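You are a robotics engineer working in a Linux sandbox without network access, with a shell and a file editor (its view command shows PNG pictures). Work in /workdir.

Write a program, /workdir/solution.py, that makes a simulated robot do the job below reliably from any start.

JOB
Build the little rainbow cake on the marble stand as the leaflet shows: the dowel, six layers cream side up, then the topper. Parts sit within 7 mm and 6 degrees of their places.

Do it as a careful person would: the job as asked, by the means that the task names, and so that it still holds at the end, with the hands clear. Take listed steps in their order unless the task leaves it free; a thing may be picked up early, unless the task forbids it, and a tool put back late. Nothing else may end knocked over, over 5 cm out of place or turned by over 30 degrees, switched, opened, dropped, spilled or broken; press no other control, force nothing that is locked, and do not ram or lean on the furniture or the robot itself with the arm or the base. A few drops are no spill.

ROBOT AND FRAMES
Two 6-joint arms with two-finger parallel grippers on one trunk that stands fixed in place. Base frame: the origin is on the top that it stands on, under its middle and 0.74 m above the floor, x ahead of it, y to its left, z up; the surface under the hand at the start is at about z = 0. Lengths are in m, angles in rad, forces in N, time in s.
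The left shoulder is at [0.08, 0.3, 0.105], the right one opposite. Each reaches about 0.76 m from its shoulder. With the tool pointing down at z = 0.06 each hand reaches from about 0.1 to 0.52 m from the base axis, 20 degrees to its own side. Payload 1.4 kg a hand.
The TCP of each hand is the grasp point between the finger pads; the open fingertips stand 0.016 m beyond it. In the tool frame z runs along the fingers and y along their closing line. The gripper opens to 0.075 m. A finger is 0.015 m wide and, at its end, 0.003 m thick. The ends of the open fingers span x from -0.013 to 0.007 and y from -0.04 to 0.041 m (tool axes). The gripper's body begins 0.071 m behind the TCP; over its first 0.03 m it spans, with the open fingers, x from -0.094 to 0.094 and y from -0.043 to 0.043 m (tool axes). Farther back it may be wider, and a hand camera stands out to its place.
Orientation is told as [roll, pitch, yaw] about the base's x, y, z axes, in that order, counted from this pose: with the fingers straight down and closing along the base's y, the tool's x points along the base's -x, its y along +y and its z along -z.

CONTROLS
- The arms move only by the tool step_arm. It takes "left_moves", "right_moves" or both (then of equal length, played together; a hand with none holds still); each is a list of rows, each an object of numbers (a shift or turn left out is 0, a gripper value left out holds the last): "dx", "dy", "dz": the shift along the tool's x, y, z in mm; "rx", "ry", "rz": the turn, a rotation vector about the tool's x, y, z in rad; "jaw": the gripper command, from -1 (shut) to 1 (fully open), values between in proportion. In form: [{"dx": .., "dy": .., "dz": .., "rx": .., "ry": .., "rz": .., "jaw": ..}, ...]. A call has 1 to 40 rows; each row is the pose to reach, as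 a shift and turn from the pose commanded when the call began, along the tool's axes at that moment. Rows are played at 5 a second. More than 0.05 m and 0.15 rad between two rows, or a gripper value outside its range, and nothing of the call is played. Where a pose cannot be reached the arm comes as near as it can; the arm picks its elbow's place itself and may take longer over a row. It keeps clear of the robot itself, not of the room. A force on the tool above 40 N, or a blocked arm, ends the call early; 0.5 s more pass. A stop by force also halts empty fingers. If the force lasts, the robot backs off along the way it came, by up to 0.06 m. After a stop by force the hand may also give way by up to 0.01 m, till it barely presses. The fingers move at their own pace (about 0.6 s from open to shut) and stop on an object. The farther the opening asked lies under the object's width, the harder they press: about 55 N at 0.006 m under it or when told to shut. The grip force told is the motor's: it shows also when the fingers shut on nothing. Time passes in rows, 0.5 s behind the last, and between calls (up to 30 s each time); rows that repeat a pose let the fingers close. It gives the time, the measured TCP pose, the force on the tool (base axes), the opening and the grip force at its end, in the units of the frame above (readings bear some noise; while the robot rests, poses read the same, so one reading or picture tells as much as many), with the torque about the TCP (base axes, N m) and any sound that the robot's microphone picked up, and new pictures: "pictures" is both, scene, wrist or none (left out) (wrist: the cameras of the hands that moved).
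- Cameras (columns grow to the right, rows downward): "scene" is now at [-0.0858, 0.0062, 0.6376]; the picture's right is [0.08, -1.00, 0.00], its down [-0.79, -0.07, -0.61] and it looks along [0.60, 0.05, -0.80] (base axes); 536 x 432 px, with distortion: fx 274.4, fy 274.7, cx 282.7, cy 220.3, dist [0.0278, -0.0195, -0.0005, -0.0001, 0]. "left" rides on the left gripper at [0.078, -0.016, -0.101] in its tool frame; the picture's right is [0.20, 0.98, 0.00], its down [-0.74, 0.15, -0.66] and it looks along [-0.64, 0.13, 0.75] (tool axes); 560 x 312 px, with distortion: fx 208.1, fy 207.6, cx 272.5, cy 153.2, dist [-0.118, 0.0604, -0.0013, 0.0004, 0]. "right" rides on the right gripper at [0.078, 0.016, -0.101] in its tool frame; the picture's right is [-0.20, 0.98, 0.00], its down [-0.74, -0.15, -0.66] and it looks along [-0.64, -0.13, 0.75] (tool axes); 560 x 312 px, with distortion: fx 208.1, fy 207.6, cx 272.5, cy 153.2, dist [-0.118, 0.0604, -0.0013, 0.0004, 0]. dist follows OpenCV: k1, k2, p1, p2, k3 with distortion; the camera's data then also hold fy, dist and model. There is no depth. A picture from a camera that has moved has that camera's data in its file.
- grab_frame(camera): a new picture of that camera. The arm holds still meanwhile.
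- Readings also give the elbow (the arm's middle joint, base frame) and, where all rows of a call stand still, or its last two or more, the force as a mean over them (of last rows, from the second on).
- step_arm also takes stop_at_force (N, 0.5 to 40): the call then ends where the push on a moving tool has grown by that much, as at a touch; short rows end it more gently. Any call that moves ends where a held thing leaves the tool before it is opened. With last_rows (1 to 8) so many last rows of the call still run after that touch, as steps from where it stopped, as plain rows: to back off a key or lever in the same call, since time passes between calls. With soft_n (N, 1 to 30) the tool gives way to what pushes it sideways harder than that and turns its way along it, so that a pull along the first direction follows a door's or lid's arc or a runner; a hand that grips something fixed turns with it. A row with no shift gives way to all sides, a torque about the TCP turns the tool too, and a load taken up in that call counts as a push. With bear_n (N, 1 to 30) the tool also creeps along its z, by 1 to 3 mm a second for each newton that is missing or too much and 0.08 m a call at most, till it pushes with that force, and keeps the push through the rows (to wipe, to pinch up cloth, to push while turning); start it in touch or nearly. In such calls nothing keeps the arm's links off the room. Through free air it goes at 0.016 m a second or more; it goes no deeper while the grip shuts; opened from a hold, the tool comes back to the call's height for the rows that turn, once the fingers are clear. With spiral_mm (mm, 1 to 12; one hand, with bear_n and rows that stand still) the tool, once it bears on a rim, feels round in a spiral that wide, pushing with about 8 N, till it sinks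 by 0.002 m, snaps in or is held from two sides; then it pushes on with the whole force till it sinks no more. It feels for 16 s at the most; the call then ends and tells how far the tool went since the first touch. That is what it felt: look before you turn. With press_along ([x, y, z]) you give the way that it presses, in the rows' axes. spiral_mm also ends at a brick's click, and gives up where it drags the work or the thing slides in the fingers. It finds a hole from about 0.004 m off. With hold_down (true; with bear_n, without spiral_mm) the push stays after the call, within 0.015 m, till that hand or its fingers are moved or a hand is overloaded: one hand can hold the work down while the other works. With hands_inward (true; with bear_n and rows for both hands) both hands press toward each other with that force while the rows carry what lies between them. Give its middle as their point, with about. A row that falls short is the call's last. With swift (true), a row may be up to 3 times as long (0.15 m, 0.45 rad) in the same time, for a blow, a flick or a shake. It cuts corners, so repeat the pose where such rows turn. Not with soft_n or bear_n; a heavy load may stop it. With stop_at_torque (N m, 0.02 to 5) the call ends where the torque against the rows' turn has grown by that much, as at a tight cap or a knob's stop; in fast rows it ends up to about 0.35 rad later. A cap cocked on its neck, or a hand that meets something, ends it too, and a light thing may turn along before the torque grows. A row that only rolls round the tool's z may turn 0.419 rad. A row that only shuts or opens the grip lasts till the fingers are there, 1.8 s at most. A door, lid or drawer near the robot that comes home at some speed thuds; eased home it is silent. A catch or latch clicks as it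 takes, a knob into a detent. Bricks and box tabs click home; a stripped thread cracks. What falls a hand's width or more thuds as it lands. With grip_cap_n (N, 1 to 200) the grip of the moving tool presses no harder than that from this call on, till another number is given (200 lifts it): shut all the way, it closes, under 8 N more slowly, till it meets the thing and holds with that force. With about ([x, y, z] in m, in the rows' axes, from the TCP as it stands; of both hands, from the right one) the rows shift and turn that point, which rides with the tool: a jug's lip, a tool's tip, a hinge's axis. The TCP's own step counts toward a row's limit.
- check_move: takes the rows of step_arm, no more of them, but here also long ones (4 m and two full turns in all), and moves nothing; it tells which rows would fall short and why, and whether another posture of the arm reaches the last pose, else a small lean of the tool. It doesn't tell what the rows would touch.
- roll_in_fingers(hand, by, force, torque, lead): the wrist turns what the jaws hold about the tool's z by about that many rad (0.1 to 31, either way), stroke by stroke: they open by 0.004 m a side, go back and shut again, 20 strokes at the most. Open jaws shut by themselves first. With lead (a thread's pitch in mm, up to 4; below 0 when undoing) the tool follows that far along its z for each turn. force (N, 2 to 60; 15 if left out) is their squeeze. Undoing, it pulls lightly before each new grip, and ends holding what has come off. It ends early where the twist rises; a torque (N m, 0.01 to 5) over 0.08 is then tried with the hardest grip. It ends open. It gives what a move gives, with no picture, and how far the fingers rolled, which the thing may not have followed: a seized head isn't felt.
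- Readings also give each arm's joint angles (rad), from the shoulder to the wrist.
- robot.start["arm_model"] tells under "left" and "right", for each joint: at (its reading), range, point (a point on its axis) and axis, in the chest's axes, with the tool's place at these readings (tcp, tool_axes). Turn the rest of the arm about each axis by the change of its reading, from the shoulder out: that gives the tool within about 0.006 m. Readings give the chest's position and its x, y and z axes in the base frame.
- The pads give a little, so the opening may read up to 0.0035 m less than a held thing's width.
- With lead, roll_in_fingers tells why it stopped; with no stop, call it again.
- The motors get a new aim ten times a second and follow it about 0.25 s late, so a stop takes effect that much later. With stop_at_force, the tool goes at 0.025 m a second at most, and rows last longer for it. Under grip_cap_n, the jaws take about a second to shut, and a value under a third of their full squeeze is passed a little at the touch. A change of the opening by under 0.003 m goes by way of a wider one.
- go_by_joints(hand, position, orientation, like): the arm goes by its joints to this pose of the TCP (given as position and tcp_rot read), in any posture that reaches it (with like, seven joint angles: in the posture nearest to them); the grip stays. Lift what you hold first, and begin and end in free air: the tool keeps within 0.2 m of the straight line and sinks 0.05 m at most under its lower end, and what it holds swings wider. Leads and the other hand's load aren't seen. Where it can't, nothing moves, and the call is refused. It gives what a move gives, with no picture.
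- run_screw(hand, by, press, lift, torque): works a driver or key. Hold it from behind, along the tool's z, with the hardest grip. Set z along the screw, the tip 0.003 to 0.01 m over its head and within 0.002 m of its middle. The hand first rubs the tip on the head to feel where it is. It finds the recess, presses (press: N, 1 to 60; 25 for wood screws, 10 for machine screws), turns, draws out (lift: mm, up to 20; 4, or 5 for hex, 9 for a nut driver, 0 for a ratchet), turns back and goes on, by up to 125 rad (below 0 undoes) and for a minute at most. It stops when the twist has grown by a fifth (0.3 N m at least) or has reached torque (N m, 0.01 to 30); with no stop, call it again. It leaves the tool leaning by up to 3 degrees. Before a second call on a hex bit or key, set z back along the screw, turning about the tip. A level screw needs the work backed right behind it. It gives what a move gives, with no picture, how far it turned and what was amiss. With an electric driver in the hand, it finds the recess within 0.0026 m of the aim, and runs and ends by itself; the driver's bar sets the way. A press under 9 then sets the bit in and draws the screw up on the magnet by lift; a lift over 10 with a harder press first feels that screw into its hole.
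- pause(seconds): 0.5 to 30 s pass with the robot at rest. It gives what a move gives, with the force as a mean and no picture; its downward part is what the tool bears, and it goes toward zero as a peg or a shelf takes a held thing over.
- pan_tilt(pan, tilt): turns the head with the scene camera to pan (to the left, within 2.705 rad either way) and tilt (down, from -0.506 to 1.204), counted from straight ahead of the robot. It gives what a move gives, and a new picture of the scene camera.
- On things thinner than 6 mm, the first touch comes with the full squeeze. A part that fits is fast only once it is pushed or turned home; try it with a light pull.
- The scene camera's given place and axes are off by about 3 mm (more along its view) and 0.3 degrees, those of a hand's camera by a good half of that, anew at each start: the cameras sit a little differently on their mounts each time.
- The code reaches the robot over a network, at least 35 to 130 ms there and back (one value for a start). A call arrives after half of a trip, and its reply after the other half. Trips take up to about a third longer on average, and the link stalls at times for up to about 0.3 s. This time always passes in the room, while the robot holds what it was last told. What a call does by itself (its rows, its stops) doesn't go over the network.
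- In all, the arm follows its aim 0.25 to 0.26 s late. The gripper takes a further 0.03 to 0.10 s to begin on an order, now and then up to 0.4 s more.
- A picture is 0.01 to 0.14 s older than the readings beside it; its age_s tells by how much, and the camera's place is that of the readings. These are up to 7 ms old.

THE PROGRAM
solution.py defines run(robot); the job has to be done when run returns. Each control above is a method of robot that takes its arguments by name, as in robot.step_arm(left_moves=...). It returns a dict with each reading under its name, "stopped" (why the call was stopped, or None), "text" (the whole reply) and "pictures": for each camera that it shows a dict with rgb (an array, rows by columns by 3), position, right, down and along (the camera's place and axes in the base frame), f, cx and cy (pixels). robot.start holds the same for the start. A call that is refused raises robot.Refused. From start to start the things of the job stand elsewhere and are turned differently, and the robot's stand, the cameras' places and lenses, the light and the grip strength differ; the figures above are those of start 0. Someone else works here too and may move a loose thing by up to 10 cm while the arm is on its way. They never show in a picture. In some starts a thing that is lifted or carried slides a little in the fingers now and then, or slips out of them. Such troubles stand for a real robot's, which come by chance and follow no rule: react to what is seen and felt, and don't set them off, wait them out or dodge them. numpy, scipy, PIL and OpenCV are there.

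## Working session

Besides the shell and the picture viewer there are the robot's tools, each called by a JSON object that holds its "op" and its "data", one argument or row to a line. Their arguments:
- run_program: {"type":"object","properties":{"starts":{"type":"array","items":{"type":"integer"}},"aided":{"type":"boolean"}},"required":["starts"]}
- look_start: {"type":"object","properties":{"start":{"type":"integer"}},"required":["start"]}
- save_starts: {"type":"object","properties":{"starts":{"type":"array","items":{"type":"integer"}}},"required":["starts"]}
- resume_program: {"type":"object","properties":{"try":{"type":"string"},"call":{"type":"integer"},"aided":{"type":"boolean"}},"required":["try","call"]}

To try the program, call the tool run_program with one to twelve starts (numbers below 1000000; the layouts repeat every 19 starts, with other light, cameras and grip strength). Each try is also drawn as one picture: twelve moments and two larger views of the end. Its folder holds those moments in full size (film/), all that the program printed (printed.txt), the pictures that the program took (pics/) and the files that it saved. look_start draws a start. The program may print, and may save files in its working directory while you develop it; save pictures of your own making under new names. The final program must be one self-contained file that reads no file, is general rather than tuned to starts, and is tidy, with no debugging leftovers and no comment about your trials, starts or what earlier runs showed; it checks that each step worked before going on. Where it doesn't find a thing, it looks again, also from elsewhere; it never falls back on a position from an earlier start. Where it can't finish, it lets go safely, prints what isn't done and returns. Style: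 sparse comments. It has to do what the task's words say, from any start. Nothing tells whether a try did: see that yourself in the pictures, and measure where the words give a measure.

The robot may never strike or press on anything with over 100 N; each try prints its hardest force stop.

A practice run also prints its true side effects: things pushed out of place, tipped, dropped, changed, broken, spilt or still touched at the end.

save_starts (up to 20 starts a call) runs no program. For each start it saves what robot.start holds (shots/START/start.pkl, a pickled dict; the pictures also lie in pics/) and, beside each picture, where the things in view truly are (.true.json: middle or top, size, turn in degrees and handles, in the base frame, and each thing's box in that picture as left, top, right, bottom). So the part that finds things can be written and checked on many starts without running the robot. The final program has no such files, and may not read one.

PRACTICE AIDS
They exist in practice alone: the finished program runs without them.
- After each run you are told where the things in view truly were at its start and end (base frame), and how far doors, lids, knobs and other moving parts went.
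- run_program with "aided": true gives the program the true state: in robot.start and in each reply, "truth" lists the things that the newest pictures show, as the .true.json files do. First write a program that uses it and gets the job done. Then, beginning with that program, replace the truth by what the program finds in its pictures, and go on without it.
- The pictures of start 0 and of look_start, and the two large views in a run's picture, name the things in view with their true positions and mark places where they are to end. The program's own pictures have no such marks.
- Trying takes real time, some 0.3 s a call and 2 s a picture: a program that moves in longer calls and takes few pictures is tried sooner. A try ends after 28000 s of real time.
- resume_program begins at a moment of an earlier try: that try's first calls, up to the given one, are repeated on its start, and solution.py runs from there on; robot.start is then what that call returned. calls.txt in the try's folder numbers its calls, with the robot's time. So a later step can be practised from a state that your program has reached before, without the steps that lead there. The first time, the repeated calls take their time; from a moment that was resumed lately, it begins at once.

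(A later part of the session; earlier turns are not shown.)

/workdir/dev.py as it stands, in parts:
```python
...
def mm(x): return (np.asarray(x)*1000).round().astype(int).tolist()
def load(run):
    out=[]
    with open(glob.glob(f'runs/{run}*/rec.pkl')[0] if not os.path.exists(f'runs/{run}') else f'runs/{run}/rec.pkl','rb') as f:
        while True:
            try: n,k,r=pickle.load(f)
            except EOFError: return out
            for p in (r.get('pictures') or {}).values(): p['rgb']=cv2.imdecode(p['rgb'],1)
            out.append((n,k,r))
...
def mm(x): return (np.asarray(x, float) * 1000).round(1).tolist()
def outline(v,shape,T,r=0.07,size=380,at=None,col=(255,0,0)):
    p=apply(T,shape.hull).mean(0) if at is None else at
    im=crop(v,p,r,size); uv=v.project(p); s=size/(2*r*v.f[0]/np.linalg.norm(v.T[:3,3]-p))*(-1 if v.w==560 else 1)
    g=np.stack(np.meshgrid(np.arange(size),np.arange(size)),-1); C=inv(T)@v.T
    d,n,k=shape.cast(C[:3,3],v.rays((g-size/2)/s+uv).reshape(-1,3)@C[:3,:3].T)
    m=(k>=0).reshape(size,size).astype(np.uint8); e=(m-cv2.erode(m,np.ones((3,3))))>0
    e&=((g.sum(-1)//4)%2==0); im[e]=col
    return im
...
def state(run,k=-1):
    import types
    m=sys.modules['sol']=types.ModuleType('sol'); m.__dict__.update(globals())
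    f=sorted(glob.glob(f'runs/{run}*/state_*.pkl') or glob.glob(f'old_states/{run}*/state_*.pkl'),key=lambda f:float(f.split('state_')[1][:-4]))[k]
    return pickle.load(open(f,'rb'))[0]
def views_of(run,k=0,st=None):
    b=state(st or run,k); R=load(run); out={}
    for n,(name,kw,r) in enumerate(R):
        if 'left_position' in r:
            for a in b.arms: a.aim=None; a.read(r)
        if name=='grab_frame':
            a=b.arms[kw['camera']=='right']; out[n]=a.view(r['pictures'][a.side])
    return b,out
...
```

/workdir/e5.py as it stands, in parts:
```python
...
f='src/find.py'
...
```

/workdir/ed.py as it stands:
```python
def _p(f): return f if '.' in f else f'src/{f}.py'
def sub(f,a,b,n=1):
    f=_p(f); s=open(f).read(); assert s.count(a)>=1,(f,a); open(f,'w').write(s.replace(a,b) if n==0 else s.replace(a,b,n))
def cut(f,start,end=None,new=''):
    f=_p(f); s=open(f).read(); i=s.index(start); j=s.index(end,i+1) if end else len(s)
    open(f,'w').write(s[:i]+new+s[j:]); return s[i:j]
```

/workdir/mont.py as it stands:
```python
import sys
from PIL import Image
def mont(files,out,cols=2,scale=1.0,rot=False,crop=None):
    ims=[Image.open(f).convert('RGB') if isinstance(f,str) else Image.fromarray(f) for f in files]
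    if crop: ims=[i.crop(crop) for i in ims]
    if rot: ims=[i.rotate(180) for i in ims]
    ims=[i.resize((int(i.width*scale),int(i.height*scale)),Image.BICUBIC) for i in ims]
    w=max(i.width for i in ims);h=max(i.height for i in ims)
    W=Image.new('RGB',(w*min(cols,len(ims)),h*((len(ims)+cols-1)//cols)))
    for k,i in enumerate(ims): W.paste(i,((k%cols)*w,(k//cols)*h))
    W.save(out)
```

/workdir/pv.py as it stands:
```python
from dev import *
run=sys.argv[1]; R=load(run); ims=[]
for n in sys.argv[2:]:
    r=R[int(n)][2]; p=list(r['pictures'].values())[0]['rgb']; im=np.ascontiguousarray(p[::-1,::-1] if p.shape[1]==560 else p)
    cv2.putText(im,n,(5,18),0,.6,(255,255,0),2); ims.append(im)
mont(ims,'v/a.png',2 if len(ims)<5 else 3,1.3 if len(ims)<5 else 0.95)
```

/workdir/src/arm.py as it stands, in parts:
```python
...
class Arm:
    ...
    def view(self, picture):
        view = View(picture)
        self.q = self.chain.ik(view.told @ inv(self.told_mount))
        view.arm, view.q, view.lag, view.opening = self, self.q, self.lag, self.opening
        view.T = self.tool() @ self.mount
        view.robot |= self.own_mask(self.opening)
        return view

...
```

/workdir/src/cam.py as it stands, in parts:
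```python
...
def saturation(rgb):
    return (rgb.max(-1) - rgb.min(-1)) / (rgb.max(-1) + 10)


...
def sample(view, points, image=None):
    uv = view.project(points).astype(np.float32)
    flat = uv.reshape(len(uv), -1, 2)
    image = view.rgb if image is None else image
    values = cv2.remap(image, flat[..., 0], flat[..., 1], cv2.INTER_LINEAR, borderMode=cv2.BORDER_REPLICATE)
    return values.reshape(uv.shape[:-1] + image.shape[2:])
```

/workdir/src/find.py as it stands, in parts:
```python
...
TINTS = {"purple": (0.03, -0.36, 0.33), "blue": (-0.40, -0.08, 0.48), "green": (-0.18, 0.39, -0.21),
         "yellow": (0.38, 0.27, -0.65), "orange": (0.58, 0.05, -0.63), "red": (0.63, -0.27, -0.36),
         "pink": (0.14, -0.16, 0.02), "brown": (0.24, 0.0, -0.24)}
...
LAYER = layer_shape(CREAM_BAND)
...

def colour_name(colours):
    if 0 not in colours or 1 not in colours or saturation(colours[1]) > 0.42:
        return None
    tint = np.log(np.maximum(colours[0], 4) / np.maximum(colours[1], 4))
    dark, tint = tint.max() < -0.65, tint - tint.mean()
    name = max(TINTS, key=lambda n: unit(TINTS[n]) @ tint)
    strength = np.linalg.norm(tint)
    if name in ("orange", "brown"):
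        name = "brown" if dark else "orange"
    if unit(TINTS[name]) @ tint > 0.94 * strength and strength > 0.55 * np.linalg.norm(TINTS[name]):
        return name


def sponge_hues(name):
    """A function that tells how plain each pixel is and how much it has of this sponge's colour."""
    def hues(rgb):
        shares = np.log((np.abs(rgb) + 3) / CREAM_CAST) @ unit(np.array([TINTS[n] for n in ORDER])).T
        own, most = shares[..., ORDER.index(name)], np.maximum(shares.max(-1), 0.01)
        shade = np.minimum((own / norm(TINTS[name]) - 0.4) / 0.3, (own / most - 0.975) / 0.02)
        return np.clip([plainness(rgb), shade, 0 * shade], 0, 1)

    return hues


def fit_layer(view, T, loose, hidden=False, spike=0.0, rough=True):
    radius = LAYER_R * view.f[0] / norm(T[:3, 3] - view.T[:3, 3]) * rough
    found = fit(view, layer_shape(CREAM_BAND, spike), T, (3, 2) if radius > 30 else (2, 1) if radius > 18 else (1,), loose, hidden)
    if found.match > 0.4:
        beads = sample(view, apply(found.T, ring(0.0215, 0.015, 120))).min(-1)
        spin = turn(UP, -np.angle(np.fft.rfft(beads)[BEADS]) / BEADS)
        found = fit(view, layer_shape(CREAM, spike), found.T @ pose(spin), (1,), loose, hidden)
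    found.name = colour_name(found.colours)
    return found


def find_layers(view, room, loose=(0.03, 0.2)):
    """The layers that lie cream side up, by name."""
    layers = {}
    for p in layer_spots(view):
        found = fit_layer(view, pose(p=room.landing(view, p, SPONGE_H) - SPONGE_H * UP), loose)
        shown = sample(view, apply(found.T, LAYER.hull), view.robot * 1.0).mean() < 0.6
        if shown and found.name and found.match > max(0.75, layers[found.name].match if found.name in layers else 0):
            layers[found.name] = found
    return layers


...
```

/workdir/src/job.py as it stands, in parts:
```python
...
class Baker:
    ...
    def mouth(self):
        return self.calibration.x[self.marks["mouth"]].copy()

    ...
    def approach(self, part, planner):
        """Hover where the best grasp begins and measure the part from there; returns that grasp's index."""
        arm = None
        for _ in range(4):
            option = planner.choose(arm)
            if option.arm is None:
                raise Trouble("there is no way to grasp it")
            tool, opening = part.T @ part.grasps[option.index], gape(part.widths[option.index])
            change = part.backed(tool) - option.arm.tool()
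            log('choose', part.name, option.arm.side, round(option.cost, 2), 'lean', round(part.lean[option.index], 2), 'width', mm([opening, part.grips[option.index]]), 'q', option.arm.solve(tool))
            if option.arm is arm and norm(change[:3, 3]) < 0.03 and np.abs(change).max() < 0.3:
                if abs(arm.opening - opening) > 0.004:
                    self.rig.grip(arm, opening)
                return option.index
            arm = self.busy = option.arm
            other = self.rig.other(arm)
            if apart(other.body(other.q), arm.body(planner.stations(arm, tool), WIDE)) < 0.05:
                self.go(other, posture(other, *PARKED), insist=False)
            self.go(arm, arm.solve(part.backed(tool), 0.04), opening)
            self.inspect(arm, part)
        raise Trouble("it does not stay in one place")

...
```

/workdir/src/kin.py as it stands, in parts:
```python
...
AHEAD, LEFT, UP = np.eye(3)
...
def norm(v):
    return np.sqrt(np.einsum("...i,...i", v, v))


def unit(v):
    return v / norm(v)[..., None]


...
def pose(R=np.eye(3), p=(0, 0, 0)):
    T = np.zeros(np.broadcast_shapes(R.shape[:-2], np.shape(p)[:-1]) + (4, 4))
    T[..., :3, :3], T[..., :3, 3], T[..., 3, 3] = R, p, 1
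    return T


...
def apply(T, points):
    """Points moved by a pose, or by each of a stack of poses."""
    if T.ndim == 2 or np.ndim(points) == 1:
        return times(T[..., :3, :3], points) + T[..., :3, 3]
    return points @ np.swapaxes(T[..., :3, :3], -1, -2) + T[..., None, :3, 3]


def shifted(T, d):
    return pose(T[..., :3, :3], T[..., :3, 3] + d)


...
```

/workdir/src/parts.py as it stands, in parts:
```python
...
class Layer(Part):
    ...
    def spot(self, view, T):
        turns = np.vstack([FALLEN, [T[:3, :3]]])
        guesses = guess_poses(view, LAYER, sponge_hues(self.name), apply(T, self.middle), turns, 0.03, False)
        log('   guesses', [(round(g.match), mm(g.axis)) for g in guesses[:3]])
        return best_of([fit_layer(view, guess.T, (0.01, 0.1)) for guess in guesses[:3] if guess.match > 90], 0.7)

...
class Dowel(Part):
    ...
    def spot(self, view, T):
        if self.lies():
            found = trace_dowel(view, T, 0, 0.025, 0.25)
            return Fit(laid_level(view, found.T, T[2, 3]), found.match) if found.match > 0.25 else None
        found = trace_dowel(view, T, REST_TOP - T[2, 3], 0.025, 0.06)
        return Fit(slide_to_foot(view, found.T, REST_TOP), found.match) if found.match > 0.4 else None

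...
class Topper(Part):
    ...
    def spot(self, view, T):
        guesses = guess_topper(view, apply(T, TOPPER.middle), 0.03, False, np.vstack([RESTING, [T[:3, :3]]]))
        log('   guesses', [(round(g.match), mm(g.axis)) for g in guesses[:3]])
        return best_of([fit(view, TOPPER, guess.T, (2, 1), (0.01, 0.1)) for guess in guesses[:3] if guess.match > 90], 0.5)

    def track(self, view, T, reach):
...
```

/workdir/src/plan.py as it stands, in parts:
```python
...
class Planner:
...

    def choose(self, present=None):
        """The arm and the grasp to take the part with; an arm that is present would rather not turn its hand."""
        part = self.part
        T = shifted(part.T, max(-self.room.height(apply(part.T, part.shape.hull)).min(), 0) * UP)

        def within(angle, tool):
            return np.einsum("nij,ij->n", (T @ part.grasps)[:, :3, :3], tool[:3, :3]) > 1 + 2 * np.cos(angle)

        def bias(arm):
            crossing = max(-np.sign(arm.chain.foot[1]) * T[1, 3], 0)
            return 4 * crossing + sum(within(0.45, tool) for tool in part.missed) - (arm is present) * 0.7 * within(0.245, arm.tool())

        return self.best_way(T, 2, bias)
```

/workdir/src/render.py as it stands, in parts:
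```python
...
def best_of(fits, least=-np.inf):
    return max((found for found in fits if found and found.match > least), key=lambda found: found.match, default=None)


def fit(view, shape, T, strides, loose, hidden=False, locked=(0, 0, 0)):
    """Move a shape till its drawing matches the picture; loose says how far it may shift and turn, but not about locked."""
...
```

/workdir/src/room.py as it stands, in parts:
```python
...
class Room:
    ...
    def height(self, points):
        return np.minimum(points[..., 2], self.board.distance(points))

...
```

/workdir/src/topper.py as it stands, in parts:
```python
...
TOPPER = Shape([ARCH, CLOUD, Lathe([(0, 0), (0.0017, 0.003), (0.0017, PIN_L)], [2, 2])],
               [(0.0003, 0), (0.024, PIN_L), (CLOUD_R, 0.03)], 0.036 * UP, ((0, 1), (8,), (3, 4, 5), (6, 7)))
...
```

```bash
cd /workdir; cat fin.py; for s in 33 19; do echo == $s; awk '/search topper/{t++} /choose topper/{p=1} p' runs/028_start$s/log.txt | grep -v "held\|resid\|  topper\|pin\|lowered" | cut -c1-250 | head -42; done
```

```text
from dev import *
for run in sys.argv[1:]:
    T={}
    for n,k,r in load(run):
        for t in r.get('truth') or []: T[t['name']]=t
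    for n,t in T.items():
        if any(w in n for w in ORDER+['cake dowel','topper','stand']): print(n,t['centre'],t['tilt'],t['foot_top_z'])
== 33
[182 370s] choose topper right 6.25 lean 2.46 width [75.0, 49.0] q [0.1595 0.8258 1.0297 0.9825 1.5899 0.1715]
[184 383s]    guesses [(182, [829.0, 0.0, -559.2]), (182, [829.0, 0.0, -559.2]), (164, [800.8, 214.6, -559.2])]
[184 383s] spot [-0.0, 0.0, 0.0] ([519.9, -211.7, 34.0], [900.0, 186.1, -394.1], np.float32(0.79)) was [526.8, -209.2, 37.1] ('TRUE', [549, -213, 20], 123, -76.0)
[184 383s] choose topper right 5.44 lean 2.25 width [75.0, 49.0] q [0.1065 0.8312 1.021  1.0052 1.385  0.0309]
[186 402s] at grasp [521.4, -204.3, 26.5] [923.1, 9.6, -384.3] 0.76 off [0.4, 1.0, 9.4] lag [-0.9, 0.5, -8.3, 1.7, -1.8, -0.5] ('TRUE', [549, -213, 20], 123, -76.0)
[188 408s] at grasp [522.7, -205.6, 26.6] [922.7, 11.4, -385.3] 0.77 off [2.0, -3.0, 5.3] lag [-1.9, 8.5, -8.2, 2.5, -1.3, -0.8] ('TRUE', [549, -213, 20], 123, -76.0)
[190 414s] at grasp [522.4, -204.4, 26.3] [921.4, 15.1, -388.3] 0.77 off [2.5, -0.0, 5.5] lag [-1.7, 6.6, -1.0, -4.2, 0.1, -1.5] ('TRUE', [549, -213, 20], 123, -76.0)
[190 414s] TROUBLE topper the fingers do not get round it ('TRUE', [549, -213, 20], 123, -76.0)
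[190 414s] CHECKPOINT
[197 428s] stock ([335.0, -30.0, 4.0], np.float32(0.63)) [593.8, 235.0, 134.5] ([245.0, -47.5, 42.0], np.float32(0.7))
[197 428s] topper guess ([520.3, -207.3, 45.7], 179)
[197 428s] search topper ([529.2, -210.3, 37.1], [829.0, 0.0, -559.2]) ('TRUE', [549, -213, 20], 123, -76.0)
[197 428s] choose topper right 7.25 lean 2.46 width [75.0, 49.0] q [0.1563 0.8379 1.0081 0.9918 1.589  0.1685]
[199 446s]    guesses [(182, [829.0, 0.0, -559.2]), (182, [829.0, 0.0, -559.2]), (173, [800.8, 214.6, -559.2])]
[199 446s] spot [-0.0, -0.0, 0.0] ([519.8, -211.2, 32.1], [899.6, 173.2, -400.9], np.float32(0.79)) was [529.2, -210.3, 37.1] ('TRUE', [549, -213, 20], 123, -76.0)
[199 446s] choose topper right 6.44 lean 2.25 width [75.0, 49.0] q [0.1155 0.8382 1.0138 1.0105 1.411  0.037 ]
[201 466s] at grasp [522.3, -203.8, 26.3] [921.8, -1.3, -387.7] 0.75 off [-2.4, 1.4, 5.9] lag [-1.0, 2.2, -8.3, 0.3, 0.5, -0.1] ('TRUE', [549, -213, 20], 123, -76.0)
[203 472s] at grasp [523.0, -210.7, 26.6] [904.0, 185.9, -385.1] 0.78 off [0.9, -0.7, 1.2] lag [-0.5, 7.1, -9.6, 3.1, 0.5, 0.9] ('TRUE', [549, -213, 20], 123, -76.0)
[204 474s] opening 47.6 ('TRUE', [550, -213, 20], 125, -76.0)
[205 476s] seat cost inf layover 6.12
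[205 476s] lay down at [235.1, -200.0, 45.1] [829.0, 0.0, -559.2]
[209 500s] choose topper right 4.07 lean 1.83 width [75.0, 49.0] q [0.1517 0.2539 2.0318 1.1182 1.2257 0.229 ]
[211 514s]    guesses [(186, [800.8, 214.6, -559.2]), (164, [718.0, 414.5, -559.2]), (156, [832.4, 10.6, -554.0])]
[211 514s] spot [0.3, 0.1, 0.1] ([230.5, -215.9, 44.4], [807.6, 183.2, -560.6], np.float32(0.81)) was [232.8, -201.2, 45.2] ('TRUE', [256, -212, 28], 125, -83.0)
[211 514s] choose topper left 5.36 lean -1.73 width [75.0, 49.0] q [ 1.1606  0.9135  0.8746  1.0602  1.1165 -1.5098]
[214 527s]    guesses [(323, [807.6, 183.2, -560.6]), (322, [800.8, 214.6, -559.2]), (280, [829.0, 0.0, -559.2])]
[214 527s] spot [-0.2, 0.3, -2.8] ([239.8, -207.1, 60.1], [760.3, 175.6, -625.4], np.float32(0.77)) was [230.5, -215.9, 44.4] ('TRUE', [256, -212, 28], 125, -83.0)
[214 527s] choose topper right 6.16 lean 2.25 width [75.0, 49.0] q [ 0.2319 -0.0217  2.172   0.9553  1.335   0.1895]
[217 550s]    guesses [(163, [760.3, 175.6, -625.4]), (160, [800.8, 214.6, -559.2]), (157, [718.0, 414.5, -559.2])]
[217 550s] spot [-0.1, -0.0, 0.1] ([225.5, -217.3, 43.8], [920.3, 206.6, -332.2], np.float32(0.73)) was [239.8, -207.1, 60.1] ('TRUE', [256, -212, 28], 125, -83.0)
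[217 550s] choose topper right 3.04 lean 1.83 width [75.0, 49.0] q [0.1748 0.0395 2.174  0.9935 1.2684 0.0456]
[219 566s] at grasp [226.4, -215.5, 40.6] [924.4, 182.7, -334.9] 0.69 off [-1.3, 0.3, 2.2] lag [-0.1, -2.2, -2.6, -1.7, -0.5, 0.6] ('TRUE', [256, -212, 28], 125, -83.0)
[220 568s] opening 48.4 ('TRUE', [257, -213, 29], 125, -83.0)
[221 570s] seat cost inf layover 3.66
[221 570s] lay down at [314.0, -160.0, 17.6] [866.4, 0.0, 499.4]
[225 581s] choose topper right 1.03 lean 0.99 width [75.0, 49.0] q [0.2938 0.3294 1.7978 0.9889 1.3094 0.1718]
[227 584s]    guesses [(158, [829.0, 0.0, -559.2]), (147, [800.8, -214.6, -559.2]), (145, [800.8, 214.6, -559.2])]
[227 584s] spot [-0.2, -0.3, 0.4] ([335.6, -162.6, 52.7], [868.8, -66.2, -490.8], np.float32(0.8)) was [315.0, -158.6, 20.8] ('TRUE', [367, -168, 28], 124, -102.0)
[227 584s] choose topper left 4.22 lean 1.73 width [75.0, 49.0] q [0.7595 1.0872 0.7285 0.9982 0.875  1.1093]
[230 594s]    guesses [(178, [800.8, -214.6, -559.2]), (165, [868.8, -66.2, -490.8]), (162, [829.0, 0.0, -559.2])]
[230 594s] spot [-0.2, -0.0, 0.5] ([341.0, -162.5, 43.4], [834.4, -61.3, -547.7], np.float32(0.82)) was [335.6, -162.6, 52.7] ('TRUE', [367, -168, 28], 124, -102.0)
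[230 594s] choose topper right 6.17 lean 2.15 width [75.0, 49.0] q [0.2499 0.3498 1.7898 0.9243 1.3706 0.4623]
== 19
[187 370s] choose topper right 3.27 lean 0.37 width [33.6, 5.6] q [0.5216 0.5224 1.7615 0.0298 1.5663 1.2161]
[189 377s]    guesses [(248, [-347.3, -601.6, 719.3]), (248, [-347.3, -601.6, 719.3]), (209, [-120.6, -684.1, 719.3])]
[189 377s] spot [-0.0, 0.0, -0.0] ([505.0, 62.4, 13.7], [-174.6, -654.8, 735.4], np.float32(0.8)) was [526.7, 55.9, 4.8] ('TRUE', [521, 34, 23], 44, 151.0)
[189 377s] choose topper left 1.29 lean 0.79 width [75.0, 49.0] q [ 0.6869  0.6974  1.2751  0.6828  1.8025 -0.647 ]
[192 386s]    guesses [(258, [-174.6, -654.8, 735.4]), (221, [-120.6, -684.1, 719.3]), (189, [-347.3, -601.6, 719.3])]
[192 386s] spot [-0.0, 0.0, -0.0] ([518.1, 65.4, 2.2], [-191.8, -666.3, 720.6], np.float32(0.91)) was [505.0, 62.4, 13.7] ('TRUE', [521, 34, 23], 44, 151.0)
[192 386s] choose topper right 2.59 lean 0.47 width [75.0, 5.6] q [0.5149 0.5684 1.6585 0.1655 1.5218 1.2878]
[195 396s]    guesses [(262, [-191.8, -666.3, 720.6]), (250, [-347.3, -601.6, 719.3]), (212, [-120.6, -684.1, 719.3])]
[195 396s] spot [-0.0, 0.0, -0.0] ([504.3, 63.6, 14.2], [-169.1, -648.5, 742.2], np.float32(0.77)) was [518.1, 65.4, 2.2] ('TRUE', [521, 34, 23], 44, 151.0)
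[195 396s] choose topper left 1.28 lean 0.79 width [75.0, 49.0] q [ 0.6825  0.6887  1.2852  0.6782  1.7944 -0.6419]
[198 406s]    guesses [(266, [-169.1, -648.5, 742.2]), (217, [-120.6, -684.1, 719.3]), (193, [-347.3, -601.6, 719.3])]
[198 406s] spot [0.0, 0.0, -0.0] ([505.6, 73.8, 9.8], [-183.7, -646.3, 740.6], np.float32(0.82)) was [504.3, 63.6, 14.2] ('TRUE', [521, 34, 23], 44, 151.0)
[198 406s] TROUBLE topper it does not stay in one place ('TRUE', [521, 34, 23], 44, 151.0)
[198 406s] CHECKPOINT
[202 414s] stock ([335.0, 57.5, 4.0], np.float32(0.52)) [583.8, 312.5, 134.5] ([290.0, 42.5, 42.0], np.float32(0.77))
[202 414s] topper guess ([521.8, 55.7, 9.7], 267)
[202 414s] search topper ([526.7, 55.9, 4.8], [-347.3, -601.6, 719.3]) ('TRUE', [521, 34, 23], 44, 151.0)
[202 414s] choose topper right 3.27 lean 0.37 width [33.6, 5.6] q [0.5216 0.5224 1.7615 0.0298 1.5663 1.2161]
[204 426s]    guesses [(252, [-347.3, -601.6, 719.3]), (252, [-347.3, -601.6, 719.3]), (213, [-120.6, -684.1, 719.3])]
[204 426s] spot [-0.0, 0.0, -0.0] ([504.2, 63.6, 14.1], [-175.3, -651.0, 738.5], np.float32(0.78)) was [526.7, 55.9, 4.8] ('TRUE', [521, 34, 23], 44, 151.0)
[204 426s] choose topper left 1.29 lean 0.79 width [75.0, 49.0] q [ 0.685   0.6857  1.2933  0.6709  1.8    -0.6458]
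[207 436s]    guesses [(259, [-175.3, -651.0, 738.5]), (221, [-120.6, -684.1, 719.3]), (189, [-347.3, -601.6, 719.3])]
[207 436s] spot [0.0, 0.0, -0.0] ([505.2, 73.8, 9.0], [-184.7, -646.9, 739.9], np.float32(0.84)) was [504.2, 63.6, 14.1] ('TRUE', [521, 34, 23], 44, 151.0)
[207 436s] choose topper left 1.39 lean 0.79 width [75.0, 49.0] q [ 0.6312  0.7564  1.1486  0.8629  1.6494 -0.8652]
[209 446s] at grasp [516.6, 68.3, 3.4] [-175.1, -644.9, 743.9] 0.76 off [-4.4, 6.9, 14.4] lag [0.2, 7.5, -4.0, -0.8, 1.5, -1.2] ('TRUE', [521, 34, 23], 44, 151.0)
[211 452s] at grasp [516.8, 68.3, 3.5] [-184.7, -646.9, 739.9] 0.9 off [4.3, -4.0, 7.8] lag [-2.8, 13.8, -0.7, 1.7, -0.7, 0.6] ('TRUE', [521, 34, 23], 44, 151.0)
[213 458s] at grasp [516.8, 68.3, 3.5] [-184.7, -646.9, 739.9] 0.91 off [3.2, -4.1, 7.0] lag [-2.1, 17.0, -2.4, 4.2, -1.1, -0.5] ('TRUE', [521, 34, 23], 44, 151.0)
[213 458s] TROUBLE topper the fingers do not get round it ('TRUE', [521, 34, 23], 44, 151.0)
[213 458s] CHECKPOINT
[219 469s] stock ([335.0, 57.5, 4.0], np.float32(0.52)) [583.8, 312.5, 134.5] ([290.0, 42.5, 42.0], np.float32(0.77))
[219 469s] topper guess ([521.8, 55.7, 9.7], 267)
[219 469s] search topper ([526.7, 55.9, 4.8], [-347.3, -601.6, 719.3]) ('TRUE', [521, 34, 23], 44, 151.0)
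[219 469s] choose topper right 3.16 lean 0.37 width [33.6, 5.6] q [0.5216 0.5224 1.7615 0.0298 1.5663 1.2161]
[221 481s]    guesses [(254, [-347.3, -601.6, 719.3]), (254, [-347.3, -601.6, 719.3]), (213, [-120.6, -684.1, 719.3])]
[221 481s] spot [-0.0, 0.0, -0.0] ([505.4, 64.0, 13.1], [-178.0, -652.8, 736.3], np.float32(0.78)) was [526.7, 55.9, 4.8] ('TRUE', [521, 34, 23], 44, 151.0)
[221 481s] choose topper right 2.33 lean 0.47 width [75.0, 5.6] q [0.5307 0.5305 1.6403 0.2671 1.5415 1.3343]
[224 492s] at grasp [509.1, 66.7, 12.0] [-172.4, -647.9, 741.9] 0.72 off [-0.7, 4.4, 3.4] lag [0.6, -5.1, -5.6, -1.4, -1.0, 1.8] ('TRUE', [521, 34, 23], 44, 151.0)
[226 497s] at grasp [509.3, 66.9, 12.2] [-178.0, -652.8, 736.3] 0.75 off [0.7, -2.8, 2.4] lag [-0.0, 0.3, -2.2, -2.1, -1.7, 1.0] ('TRUE', [521, 34, 23], 44, 151.0)
[227 499s] opening 4.6 ('TRUE', [523, 35, 23], 41, 149.0)
[228 501s] seat cost 2.13 layover inf
[228 501s] viewpoint left 352 [0.2, 0.24, 0.3, 0.5, 0.3] room 36.2 cos 0.07
[232 510s] offset [9.7, 11.3, 28.5] miss [12.8, 15.7] axis [21.6, -12.0] mouth [274.9, 36.6, 152.0] ('TRUE', [299, 51, 200], 1, -126.0) ('TRUE', [292, 40, 78], 2, -70.0)
```

View /workdir/runs/028_start33/film.png

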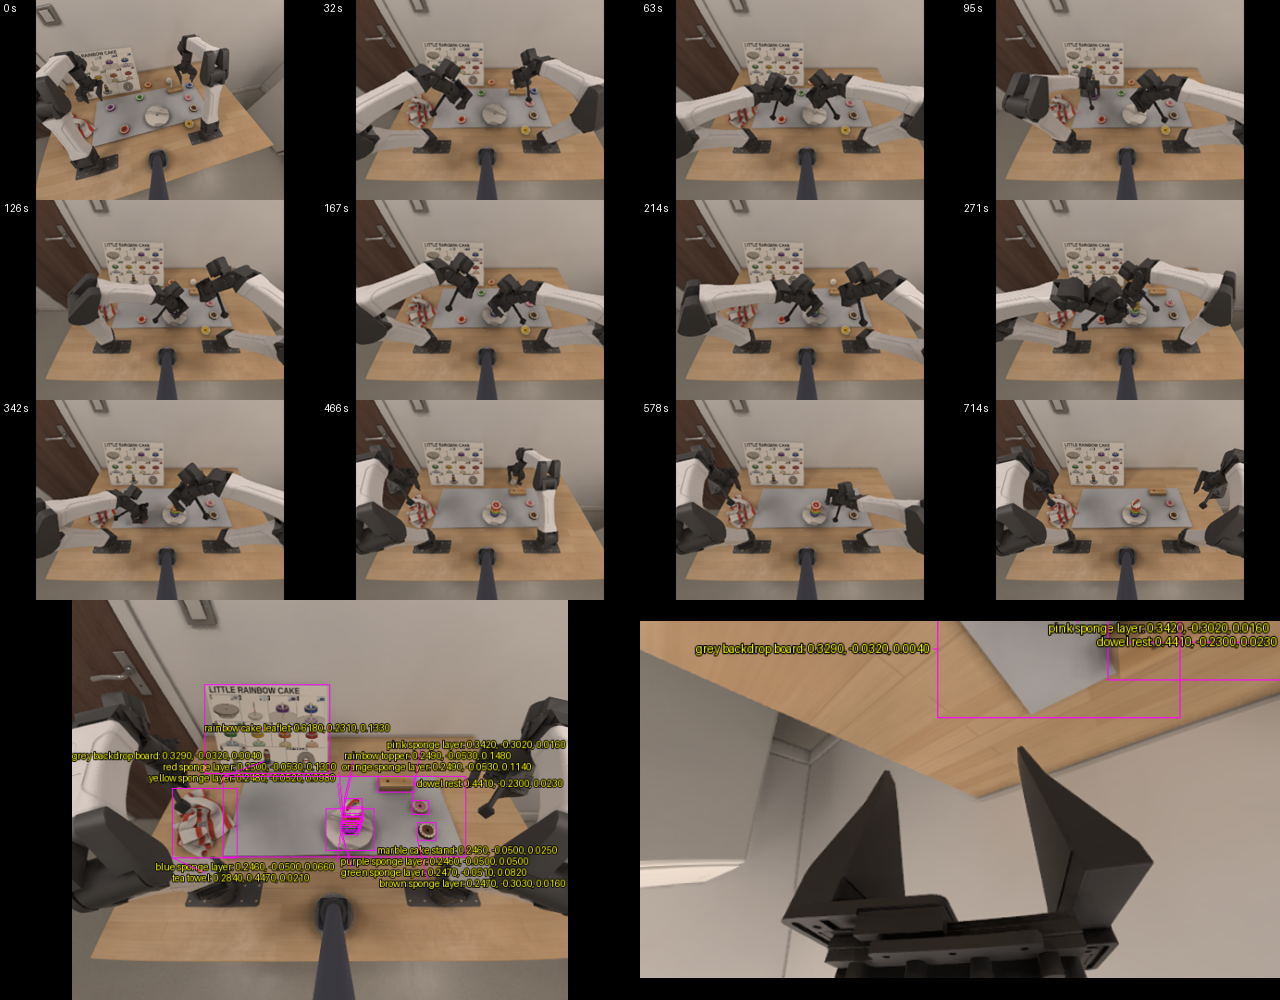

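```bash
cd /workdir && grep -n -B7 -A12 "TROUBLE" runs/028_start26/log.txt | cut -c1-230; python3 pv.py 028_start19 207 213
```

```text
65-[57 111s] offset [-0.8, 0.1, 9.9] miss [0.1, -0.8] axis [5.0, 0.6] mouth [342.7, 58.3, 140.6] ('TRUE', [335, 55, 154], 2, -34.0) ('TRUE', [336, 55, 78], 0, -66.0)
66-[58 114s] sunk to 12.8 lag [-0.9, 11.9, 0.2, -5.6, -0.8, 0.4]
67-[59 114s]    in line left (0.9, 20.6, -13.3, np.float32(0.75))
68-[60 114s]    in line right (0.6, 105.9, -19.4, np.float32(0.9))
69-[61 119s] lowered [-1.4, -1.0, -1.6] beyond 0.0
70-[64 122s] confirm right [-3.6, -2.6, 4.0] ('TRUE', [336, 56, 50], 0, -34.0)
71-[64 122s] CHECKPOINT
72:[64 122s] TROUBLE blue there is no way to grasp it ('TRUE', [370, 203, 16], 0, 86.0)
73-[64 122s] CHECKPOINT
74-[71 135s] stock ([340.0, 60.0, 4.0], np.float32(0.72)) [588.8, 340.0, 134.5] ([337.5, 57.5, 42.0], np.float32(0.88))
75-[71 135s] new place of blue [374.1, 206.7, 8.1]
76-[71 135s] search blue ([373.0, 206.2, 8.9], [24.7, -22.0, 999.5]) ('TRUE', [370, 203, 16], 0, 86.0)
77-[71 135s] choose blue left 0.08 lean 0.58 width [75.0, 56.0] q [ 0.3016 -0.0554  2.3462  0.2898  1.5896  0.0585]
78-[73 140s] spot [0.6, -0.6, 0.4] ([376.4, 205.6, 6.4], [9.3, 4.5, 999.9], 0.0) was [373.2, 206.0, 8.9] ('TRUE', [370, 203, 16], 0, 86.0)
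79-[73 140s] choose blue left -0.62 lean 0.58 width [75.0, 56.0] q [ 0.305  -0.0364  2.3409  0.2822  1.6099  0.0904]
80-[75 149s] at grasp [377.0, 205.4, 6.4] [-9.9, 4.3, 999.9] 0.83 off [0.9, -0.2, 0.6] lag [0.4, -2.1, -3.5, -0.2, -0.6, 2.4] ('TRUE', [370, 203, 16], 0, 86.0)
81-[76 151s] opening 54.6 ('TRUE', [370, 203, 16], 0, 86.0)
82-[77 152s] seat cost 0.02 layover inf
83-[77 152s] viewpoint right 227 [0.6, 0.24, 0.36, -0.5, 0.05] room 38.7 cos -0.49
84-[81 164s]    left held [341.9, 58.8, 151.4] [-29.4, -14.3, 999.5] 0.78 mouth [342.3, 59.4, 137.8] [6.8, 14.9, 999.9] 0.83
```

View /workdir/v/a.png

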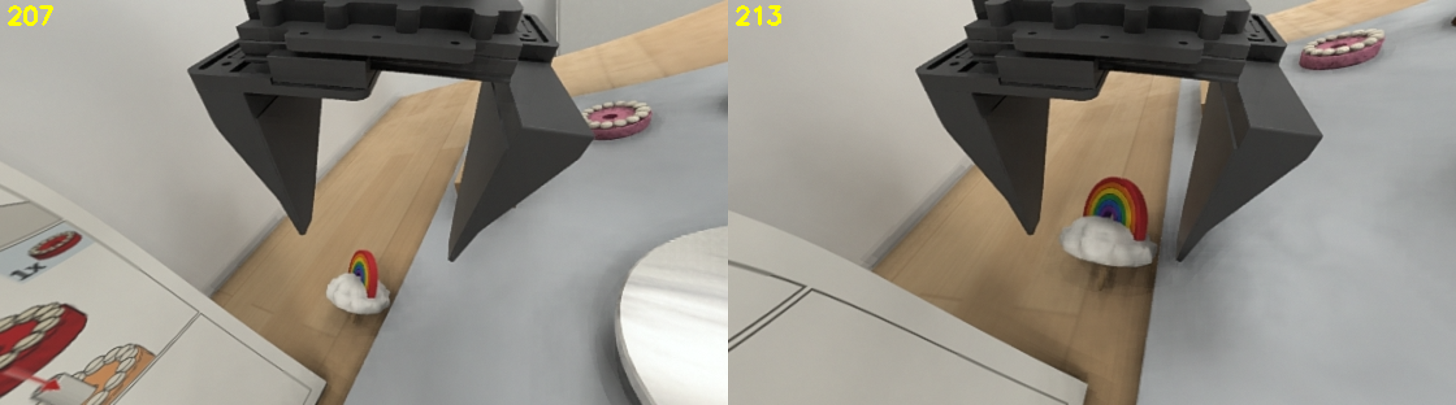

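```bash
cd /workdir && grep -n "new place" runs/028_start*/log.txt | grep -v "\[3 " | awk -F: '{print $1,$3}' | cut -c6-90 | head -50; python3 - <<'E'
from dev import *
b=state('028_start26',1)
print({k:mm(v.hull.mean(0)) for k,v in b.room.things.items()}); print(b.parts[2].T,b.mouth())
E
```

```text
028_start19/log.txt [86 168s] new place of green [364.9, 373.1, 5.5]
028_start21/log.txt [108 214s] new place of red [281.6, 783.4, 25.0]
028_start21/log.txt [141 277s] new place of red [339.1, 181.5, 8.7]
028_start26/log.txt [37 72s] new place of blue [552.3, 315.5, -22.5]
028_start26/log.txt [71 135s] new place of blue [374.1, 206.7, 8.1]
028_start28/log.txt [72 151s] new place of blue [233.1, -200.6, 8.4]
028_start28/log.txt [151 307s] new place of orange [227.1, 43.3, 7.7]
028_start33/log.txt [121 245s] new place of yellow [257.9, -201.1, 7.6]
028_start35/log.txt [12 19s] new place of blue [556.4, 51.3, -75.5]
028_start35/log.txt [12 19s] new place of blue [381.7, 135.9, 51.8]
028_start35/log.txt [12 19s] new place of blue [545.2, 141.5, -42.1]
028_start35/log.txt [12 19s] new place of blue [349.0, -254.5, 10.9]
028_start35/log.txt [61 129s] new place of red [209.7, 553.7, 22.5]
028_start35/log.txt [84 177s] new place of red [449.4, 41.1, 3.9]
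{'trunk': [-0.0, 0.0, 350.0], 'trunk foot': [-0.0, -0.0, 40.0], 'leaflet': [591.2, 340.0, 134.5], 'stand': [341.6, 57.8, 21.0], 'orange': [204.6, 132.4, 16.0], 'yellow': [208.6, -91.8, 16.0], 'blue': [554.7, 315.5, -14.9], 'green': [464.4, 383.2, 16.0], 'brown': [255.2, -210.8, 16.1], 'red': [505.8, 29.7, 14.1], 'pink': [348.9, -208.9, 16.0], 'cloth': [300.0, 528.8, 30.0], 'rest': [449.0, -142.5, 19.0], 'topper': [389.6, -88.6, 38.5], 'dowel': [341.6, 57.8, 90.1], 'cake': [341.6, 57.8, 50.4]}
[[ 0.8917  0.3441  0.294   0.5523]
 [-0.3604  0.9328  0.0012  0.3155]
 [-0.2738 -0.107   0.9558 -0.0225]
 [ 0.      0.      0.      1.    ]] [0.3416 0.0578 0.1379]
```

```bash
cd /workdir && cat > t67.py <<'E'
from t24 import *
ims=[]
for run,ns,name in (('028_start26',[37],'blue'),('028_start35',range(5,13),'blue'),('028_start35',[61],'red'),('028_start21',[108],'red')):
    b,V=views_of(run,0)
    for n in ns:
        if n in V:
            v=V[n]; v.screen=b.rig.screen; f=find_layers(v,b.room).get(name)
            if f: print(run,n,mm(f.p),f.match,{int(k):c.round().tolist() for k,c in f.colours.items()}); ims.append(outline(v,LAYER,f.T,size=250))
cv2.imwrite('v/a.png',np.vstack([np.hstack((ims+[ims[0]*0]*8)[k:k+4]) for k in (0,4)])[...,::-1])
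E
python3 t67.py
```

```text
028_start26 37 [376.0, 204.8, 7.5] 0.9345524 {0: [39.0, 53.0, 86.0], 1: [151.0, 141.0, 127.0], 2: [20.0, 32.0, 64.0]}
028_start35 6 [340.4, -258.9, 6.3] 0.9596613 {0: [64.0, 81.0, 129.0], 1: [188.0, 174.0, 156.0], 2: [28.0, 43.0, 84.0], 3: [61.0, 43.0, 19.0]}
028_start35 8 [536.6, 157.6, -27.6] 0.9367314 {0: [153.0, 149.0, 145.0], 1: [90.0, 70.0, 50.0]}
028_start35 9 [342.0, -261.1, 6.7] 0.96389735 {0: [56.0, 71.0, 113.0], 1: [179.0, 166.0, 149.0], 2: [26.0, 39.0, 77.0]}
028_start35 11 [554.5, 125.5, -38.0] 0.9042202 {0: [147.0, 142.0, 139.0], 1: [83.0, 64.0, 44.0]}
028_start35 12 [340.7, -258.1, 8.5] 0.91851145 {0: [66.0, 86.0, 138.0], 1: [184.0, 172.0, 154.0], 2: [20.0, 33.0, 68.0]}
028_start21 108 [278.2, 792.3, 21.4] 0.94558287 {0: [142.0, 69.0, 57.0], 1: [222.0, 177.0, 172.0]}
```

View /workdir/v/a.png

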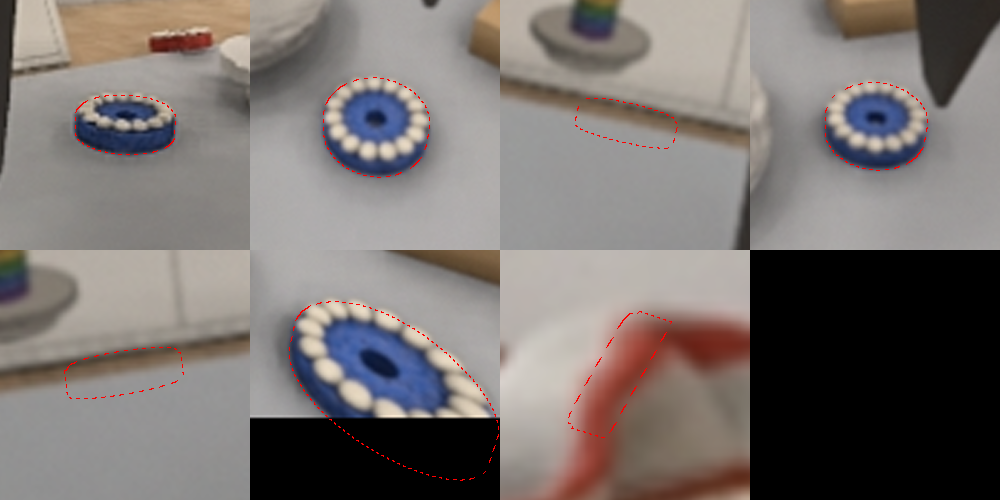

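```bash
cd /workdir && python3 - <<'E'
from ed import *
sub('find','''        shown = sample(view, apply(found.T, LAYER.hull), view.robot * 1.0).mean() < 0.6
        if shown and found.name and found.match > max(0.75, layers[found.name].match if found.name in layers else 0):
            layers[found.name] = found
''','''        shown = found.axis[2] > 0.85 and sample(view, apply(found.T, LAYER.hull), view.robot * 1.0).mean() < 0.6
        name = shown and colour_name(found.colours)
        if name and found.match > 0.75:
            layers[name] = best_of([found, layers.get(name)])
''')
sub('find','''    found.name = colour_name(found.colours)
''','')
cut('find','def colour_name','def sponge_hues','''def colour_name(colours):
    """Which layer has these colours of side, cream and top; None if no layer has."""
    if not {0, 1, 2} <= set(colours) or saturation(colours[1]) > 0.42:
        return None
    shade = np.log(np.maximum(colours[0], 4) / np.maximum(colours[1], 4))
    tint = shade - shade.mean()
    name = max(TINTS, key=lambda n: unit(TINTS[n]) @ tint)
    if name in ("orange", "brown"):
        name = "brown" if shade.max() < -0.65 else "orange"
    if shade.mean() < 0 and unit(TINTS[name]) @ unit(tint) > 0.94 and norm(tint) > 0.55 * norm(TINTS[name]):
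        return name


''')
sub('plan','''    def choose(self, present=None):
        """The arm and the grasp to take the part with; an arm that is present would rather not turn its hand."""
        part = self.part
        T = shifted(part.T, max(-self.room.height(apply(part.T, part.shape.hull)).min(), 0) * UP)
''','''    def choose(self, present=None, reluctance=0.0):
        """The arm and the grasp to take the part with; an arm that is present would rather not turn its hand."""
        part = self.part
        gap = self.room.height(apply(part.T, part.shape.hull)).min()
        T = shifted(part.T, -gap * (gap < 0.012) * UP)
''')
sub('plan','(arm is present) * 0.7 * within','(arm is present) * reluctance * within')
sub('job','''        for _ in range(4):
            option = planner.choose(arm)''','''        for reluctance in (0, 0.7, 1.5, 3, 6):
            option = planner.choose(arm, reluctance)''')
sub('parts','''        return best_of([fit(view, TOPPER, guess.T, (2, 1), (0.01, 0.1)) for guess in guesses[:3] if guess.match > 90], 0.5)
''','''        tilt = 0.1 if guesses[0].axis[2] > 0 else 0.005
        return best_of([fit(view, TOPPER, guess.T, (2, 1), (0.01, [tilt, tilt, 0.1])) for guess in guesses[:3] if guess.match > 90], 0.5)
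''')
E
grep -n "def norm" -A3 src/kin.py; grep -n "def unit" -A3 src/kin.py; python3 t67.py; cat > t68.py <<'E'
from t24 import *
def log(*a): pass
dev.log=log
for run in ('028_start33','028_start30'):
    b,V=views_of(run,7); R=load(run); p=b.parts[-1]
    import re
    for l in open(f'runs/{run}/log.txt'):
        m=re.match(r'\[(\d+) .*spot .*TRUE., \[(\d+), (-?\d+), (\d+)\], (12\d)',l)
        if m:
            n=int(m[1]); c=np.array([int(x) for x in m.groups()[1:4]])/1e3
            f=p.spot(V[n],pose(p=c-TOPPER.middle)); print(run,n,mm(c),f and (mm(apply(f.T,p.middle)-c),mm(f.axis),round(float(f.match),2)))
E
python3 t68.py
```

```text
15:def norm(v):
16-    return np.sqrt(np.einsum("...i,...i", v, v))
17-
18-
19:def unit(v):
20-    return v / norm(v)[..., None]
21-
22-
028_start26 37 [376.0, 204.8, 7.5] 0.9345524 {0: [39.0, 53.0, 86.0], 1: [151.0, 141.0, 127.0], 2: [20.0, 32.0, 64.0]}
028_start35 6 [340.4, -258.9, 6.3] 0.9596613 {0: [64.0, 81.0, 129.0], 1: [188.0, 174.0, 156.0], 2: [28.0, 43.0, 84.0], 3: [61.0, 43.0, 19.0]}
028_start35 9 [342.0, -261.1, 6.7] 0.96389735 {0: [56.0, 71.0, 113.0], 1: [179.0, 166.0, 149.0], 2: [26.0, 39.0, 77.0]}
028_start35 12 [340.7, -258.1, 8.5] 0.91851145 {0: [66.0, 86.0, 138.0], 1: [184.0, 172.0, 154.0], 2: [20.0, 33.0, 68.0]}
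028_start33 184 [549.0, -213.0, 20.0] ([0.7, 5.4, -3.7], [827.3, 83.8, -555.5], 0.81)
028_start33 199 [549.0, -213.0, 20.0] ([0.4, 7.3, -3.8], [823.2, 123.0, -554.2], 0.78)
028_start33 211 [256.0, -212.0, 28.0] ([-2.9, 1.5, -0.6], [810.9, 176.5, -557.9], 0.81)
028_start33 214 [256.0, -212.0, 28.0] ([-4.4, -0.3, 2.7], [811.6, 178.4, -556.3], 0.83)
028_start33 217 [256.0, -212.0, 28.0] ([-0.6, 3.5, -5.6], [813.3, 197.3, -547.3], 0.77)
028_start33 227 [367.0, -168.0, 28.0] ([-1.4, 4.7, -3.1], [833.1, -34.8, -552.0], 0.83)
028_start33 230 [367.0, -168.0, 28.0] ([-0.8, 3.3, 1.3], [823.1, -95.0, -559.9], 0.81)
028_start33 233 [367.0, -168.0, 28.0] ([-2.0, 5.6, -2.4], [832.2, -52.7, -552.0], 0.81)
028_start30 189 [495.0, -288.0, 20.0] ([8.2, 12.9, -4.5], [623.0, 548.7, -557.5], 0.75)
028_start30 191 [495.0, -288.0, 20.0] ([5.6, 9.2, 2.0], [574.0, 598.2, -559.2], 0.83)
028_start30 193 [495.0, -288.0, 20.0] ([9.4, 12.7, -4.4], [615.5, 557.4, -557.2], 0.74)
028_start30 203 [375.0, -362.0, 28.0] ([7.0, 8.6, -0.6], [125.0, -818.9, -560.2], 0.84)
```

```bash
cd /workdir && cat src/exp_drop.py src/exp_top.py; grep -l "DROP" runs/*/log.txt; grep -h "NOTE" runs/02[3-8]*/log.txt | sed 's/\[[0-9 s]*\]//; s/[0-9.]\+/#/g' | cut -c1-150 | sort | uniq -c | sort -rn | head
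```

```text
def _drop(self, part, tilt, height, which):
    planner = Planner(self.room, part, self.mouth()); self.pick(part, planner); arm = self.busy
    R = tipped(*grid(circle(24), [tilt], circle(24)))
    p = planner.free_places(arm)[which] if which < 2 else self.room.stand + [0, 0.02, 0]
    if which == 1: p = np.array([0.33, 0.13 * np.sign(arm.chain.foot[1]) + self.room.stand[1], BOARD])
    q = arm.solve(pose(R, p + height * UP - times(R, part.middle)) @ inv(self.hold))
    cost = arm.strain(q); ok = np.isfinite(cost)
    cost[ok] += 100 * (self.room.room_for(arm.body(q[ok], WIDE), np.ones((1, 3))) < 0.012)
    log('drop', part.name, mm(p), cost.min())
    self.go(arm, q[cost.argmin()]); self.rig.grip(arm, gape(self.width)); self.note_hold(part, None)
    self.rig.glide(arm, shifted(arm.tool(), 0.06 * UP), 0.02)
def _build(self):
    for arm in self.arms: self.rig.anchor(arm, posture(arm, *PARKED))
    self.survey(self.parts[0], self.parts[-1]); self.calibrate()
    odd = self.room.stand[1] > 0
    _drop(self, self.parts[0], 0.5, 0.09, 1 if odd else 2)
    part = self.parts[4]; planner = Planner(self.room, part, self.mouth() + POLE * UP)
    flip = pose(turn(LEFT, np.pi), LAYER_H * UP); keep = Baker.note_part
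    Baker.note_part = lambda s, p, T: keep(s, p, T @ flip if p is part else T)
    part.T = part.T @ flip; part.track = lambda view, T, reach: Fit(Layer.track(part, view, T @ flip, reach).T @ flip)
    try:
        self.pick(part, planner); Baker.note_part = keep; self.place(part, planner)
    except Trouble as t: log(t)
    del part.track; Baker.note_part = keep
    self.park(); self.rig.overlook(0.0)
    for name in ('cake dowel', 'yellow sponge layer'):
        c = np.array(_REC.truth[name]['centre']); log(_REC.truth[name])
        for arm in self.arms:
            for beside in (AHEAD, LEFT)[:1 + (name == 'cake dowel')]:
                try:
                    other = self.rig.other(arm)
                    self.go(arm, self.room.viewpoint(arm, c, ring(0.06, 0, 6), other.body(other.q), beside, 0.62), NARROW); self.rig.look(arm)
                except Trouble as t: log(t)
            self.go(arm, posture(arm, *PARKED))
    checkpoint(self)
Baker.build = _build

_init = Baker.__init__
def _i(self, robot):
    _init(self, robot); self.parts = [self.parts[0], Topper("topper", 1)]
Baker.__init__ = _i
_np = Baker.note_part
_nl = Baker.note_layers
def _n(self, view, layers, gate):
    keep = self.parts; self.parts = [keep[0], *(Layer(n, k) for k, n in enumerate(ORDER, 1)), keep[1]]
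    placed = self.placed; self.placed = 0
    try: _nl(self, view, layers, gate)
    finally: self.parts, self.placed = keep, placed
Baker.note_layers = _n
    149  NOTE step_arm None ['stops so far: #, the hardest at # N']
      4  NOTE step_arm None ["left hand out of reach, approached as far as the arm can: row # (row #: the arm would meet the robot's body; short by # m and # 
      4  NOTE pan_tilt None ['stops so far: #, the hardest at # N']
      3  NOTE step_arm stopped in row # (left hand): the force on the tool passed its limit at # N (the readings are from after the stop); the commanded pose 
      3  NOTE step_arm None ['left hand out of reach, approached as far as the arm can: row # (row #: the arm would meet the other arm; short by # m and # rad
      3  NOTE go_by_joints None ['stops so far: #, the hardest at # N']
      1  NOTE step_arm stopped in row # (left hand): the held thing left the tool; the commanded pose is now the measured one ['heard: thud', 'stopped in row 
```

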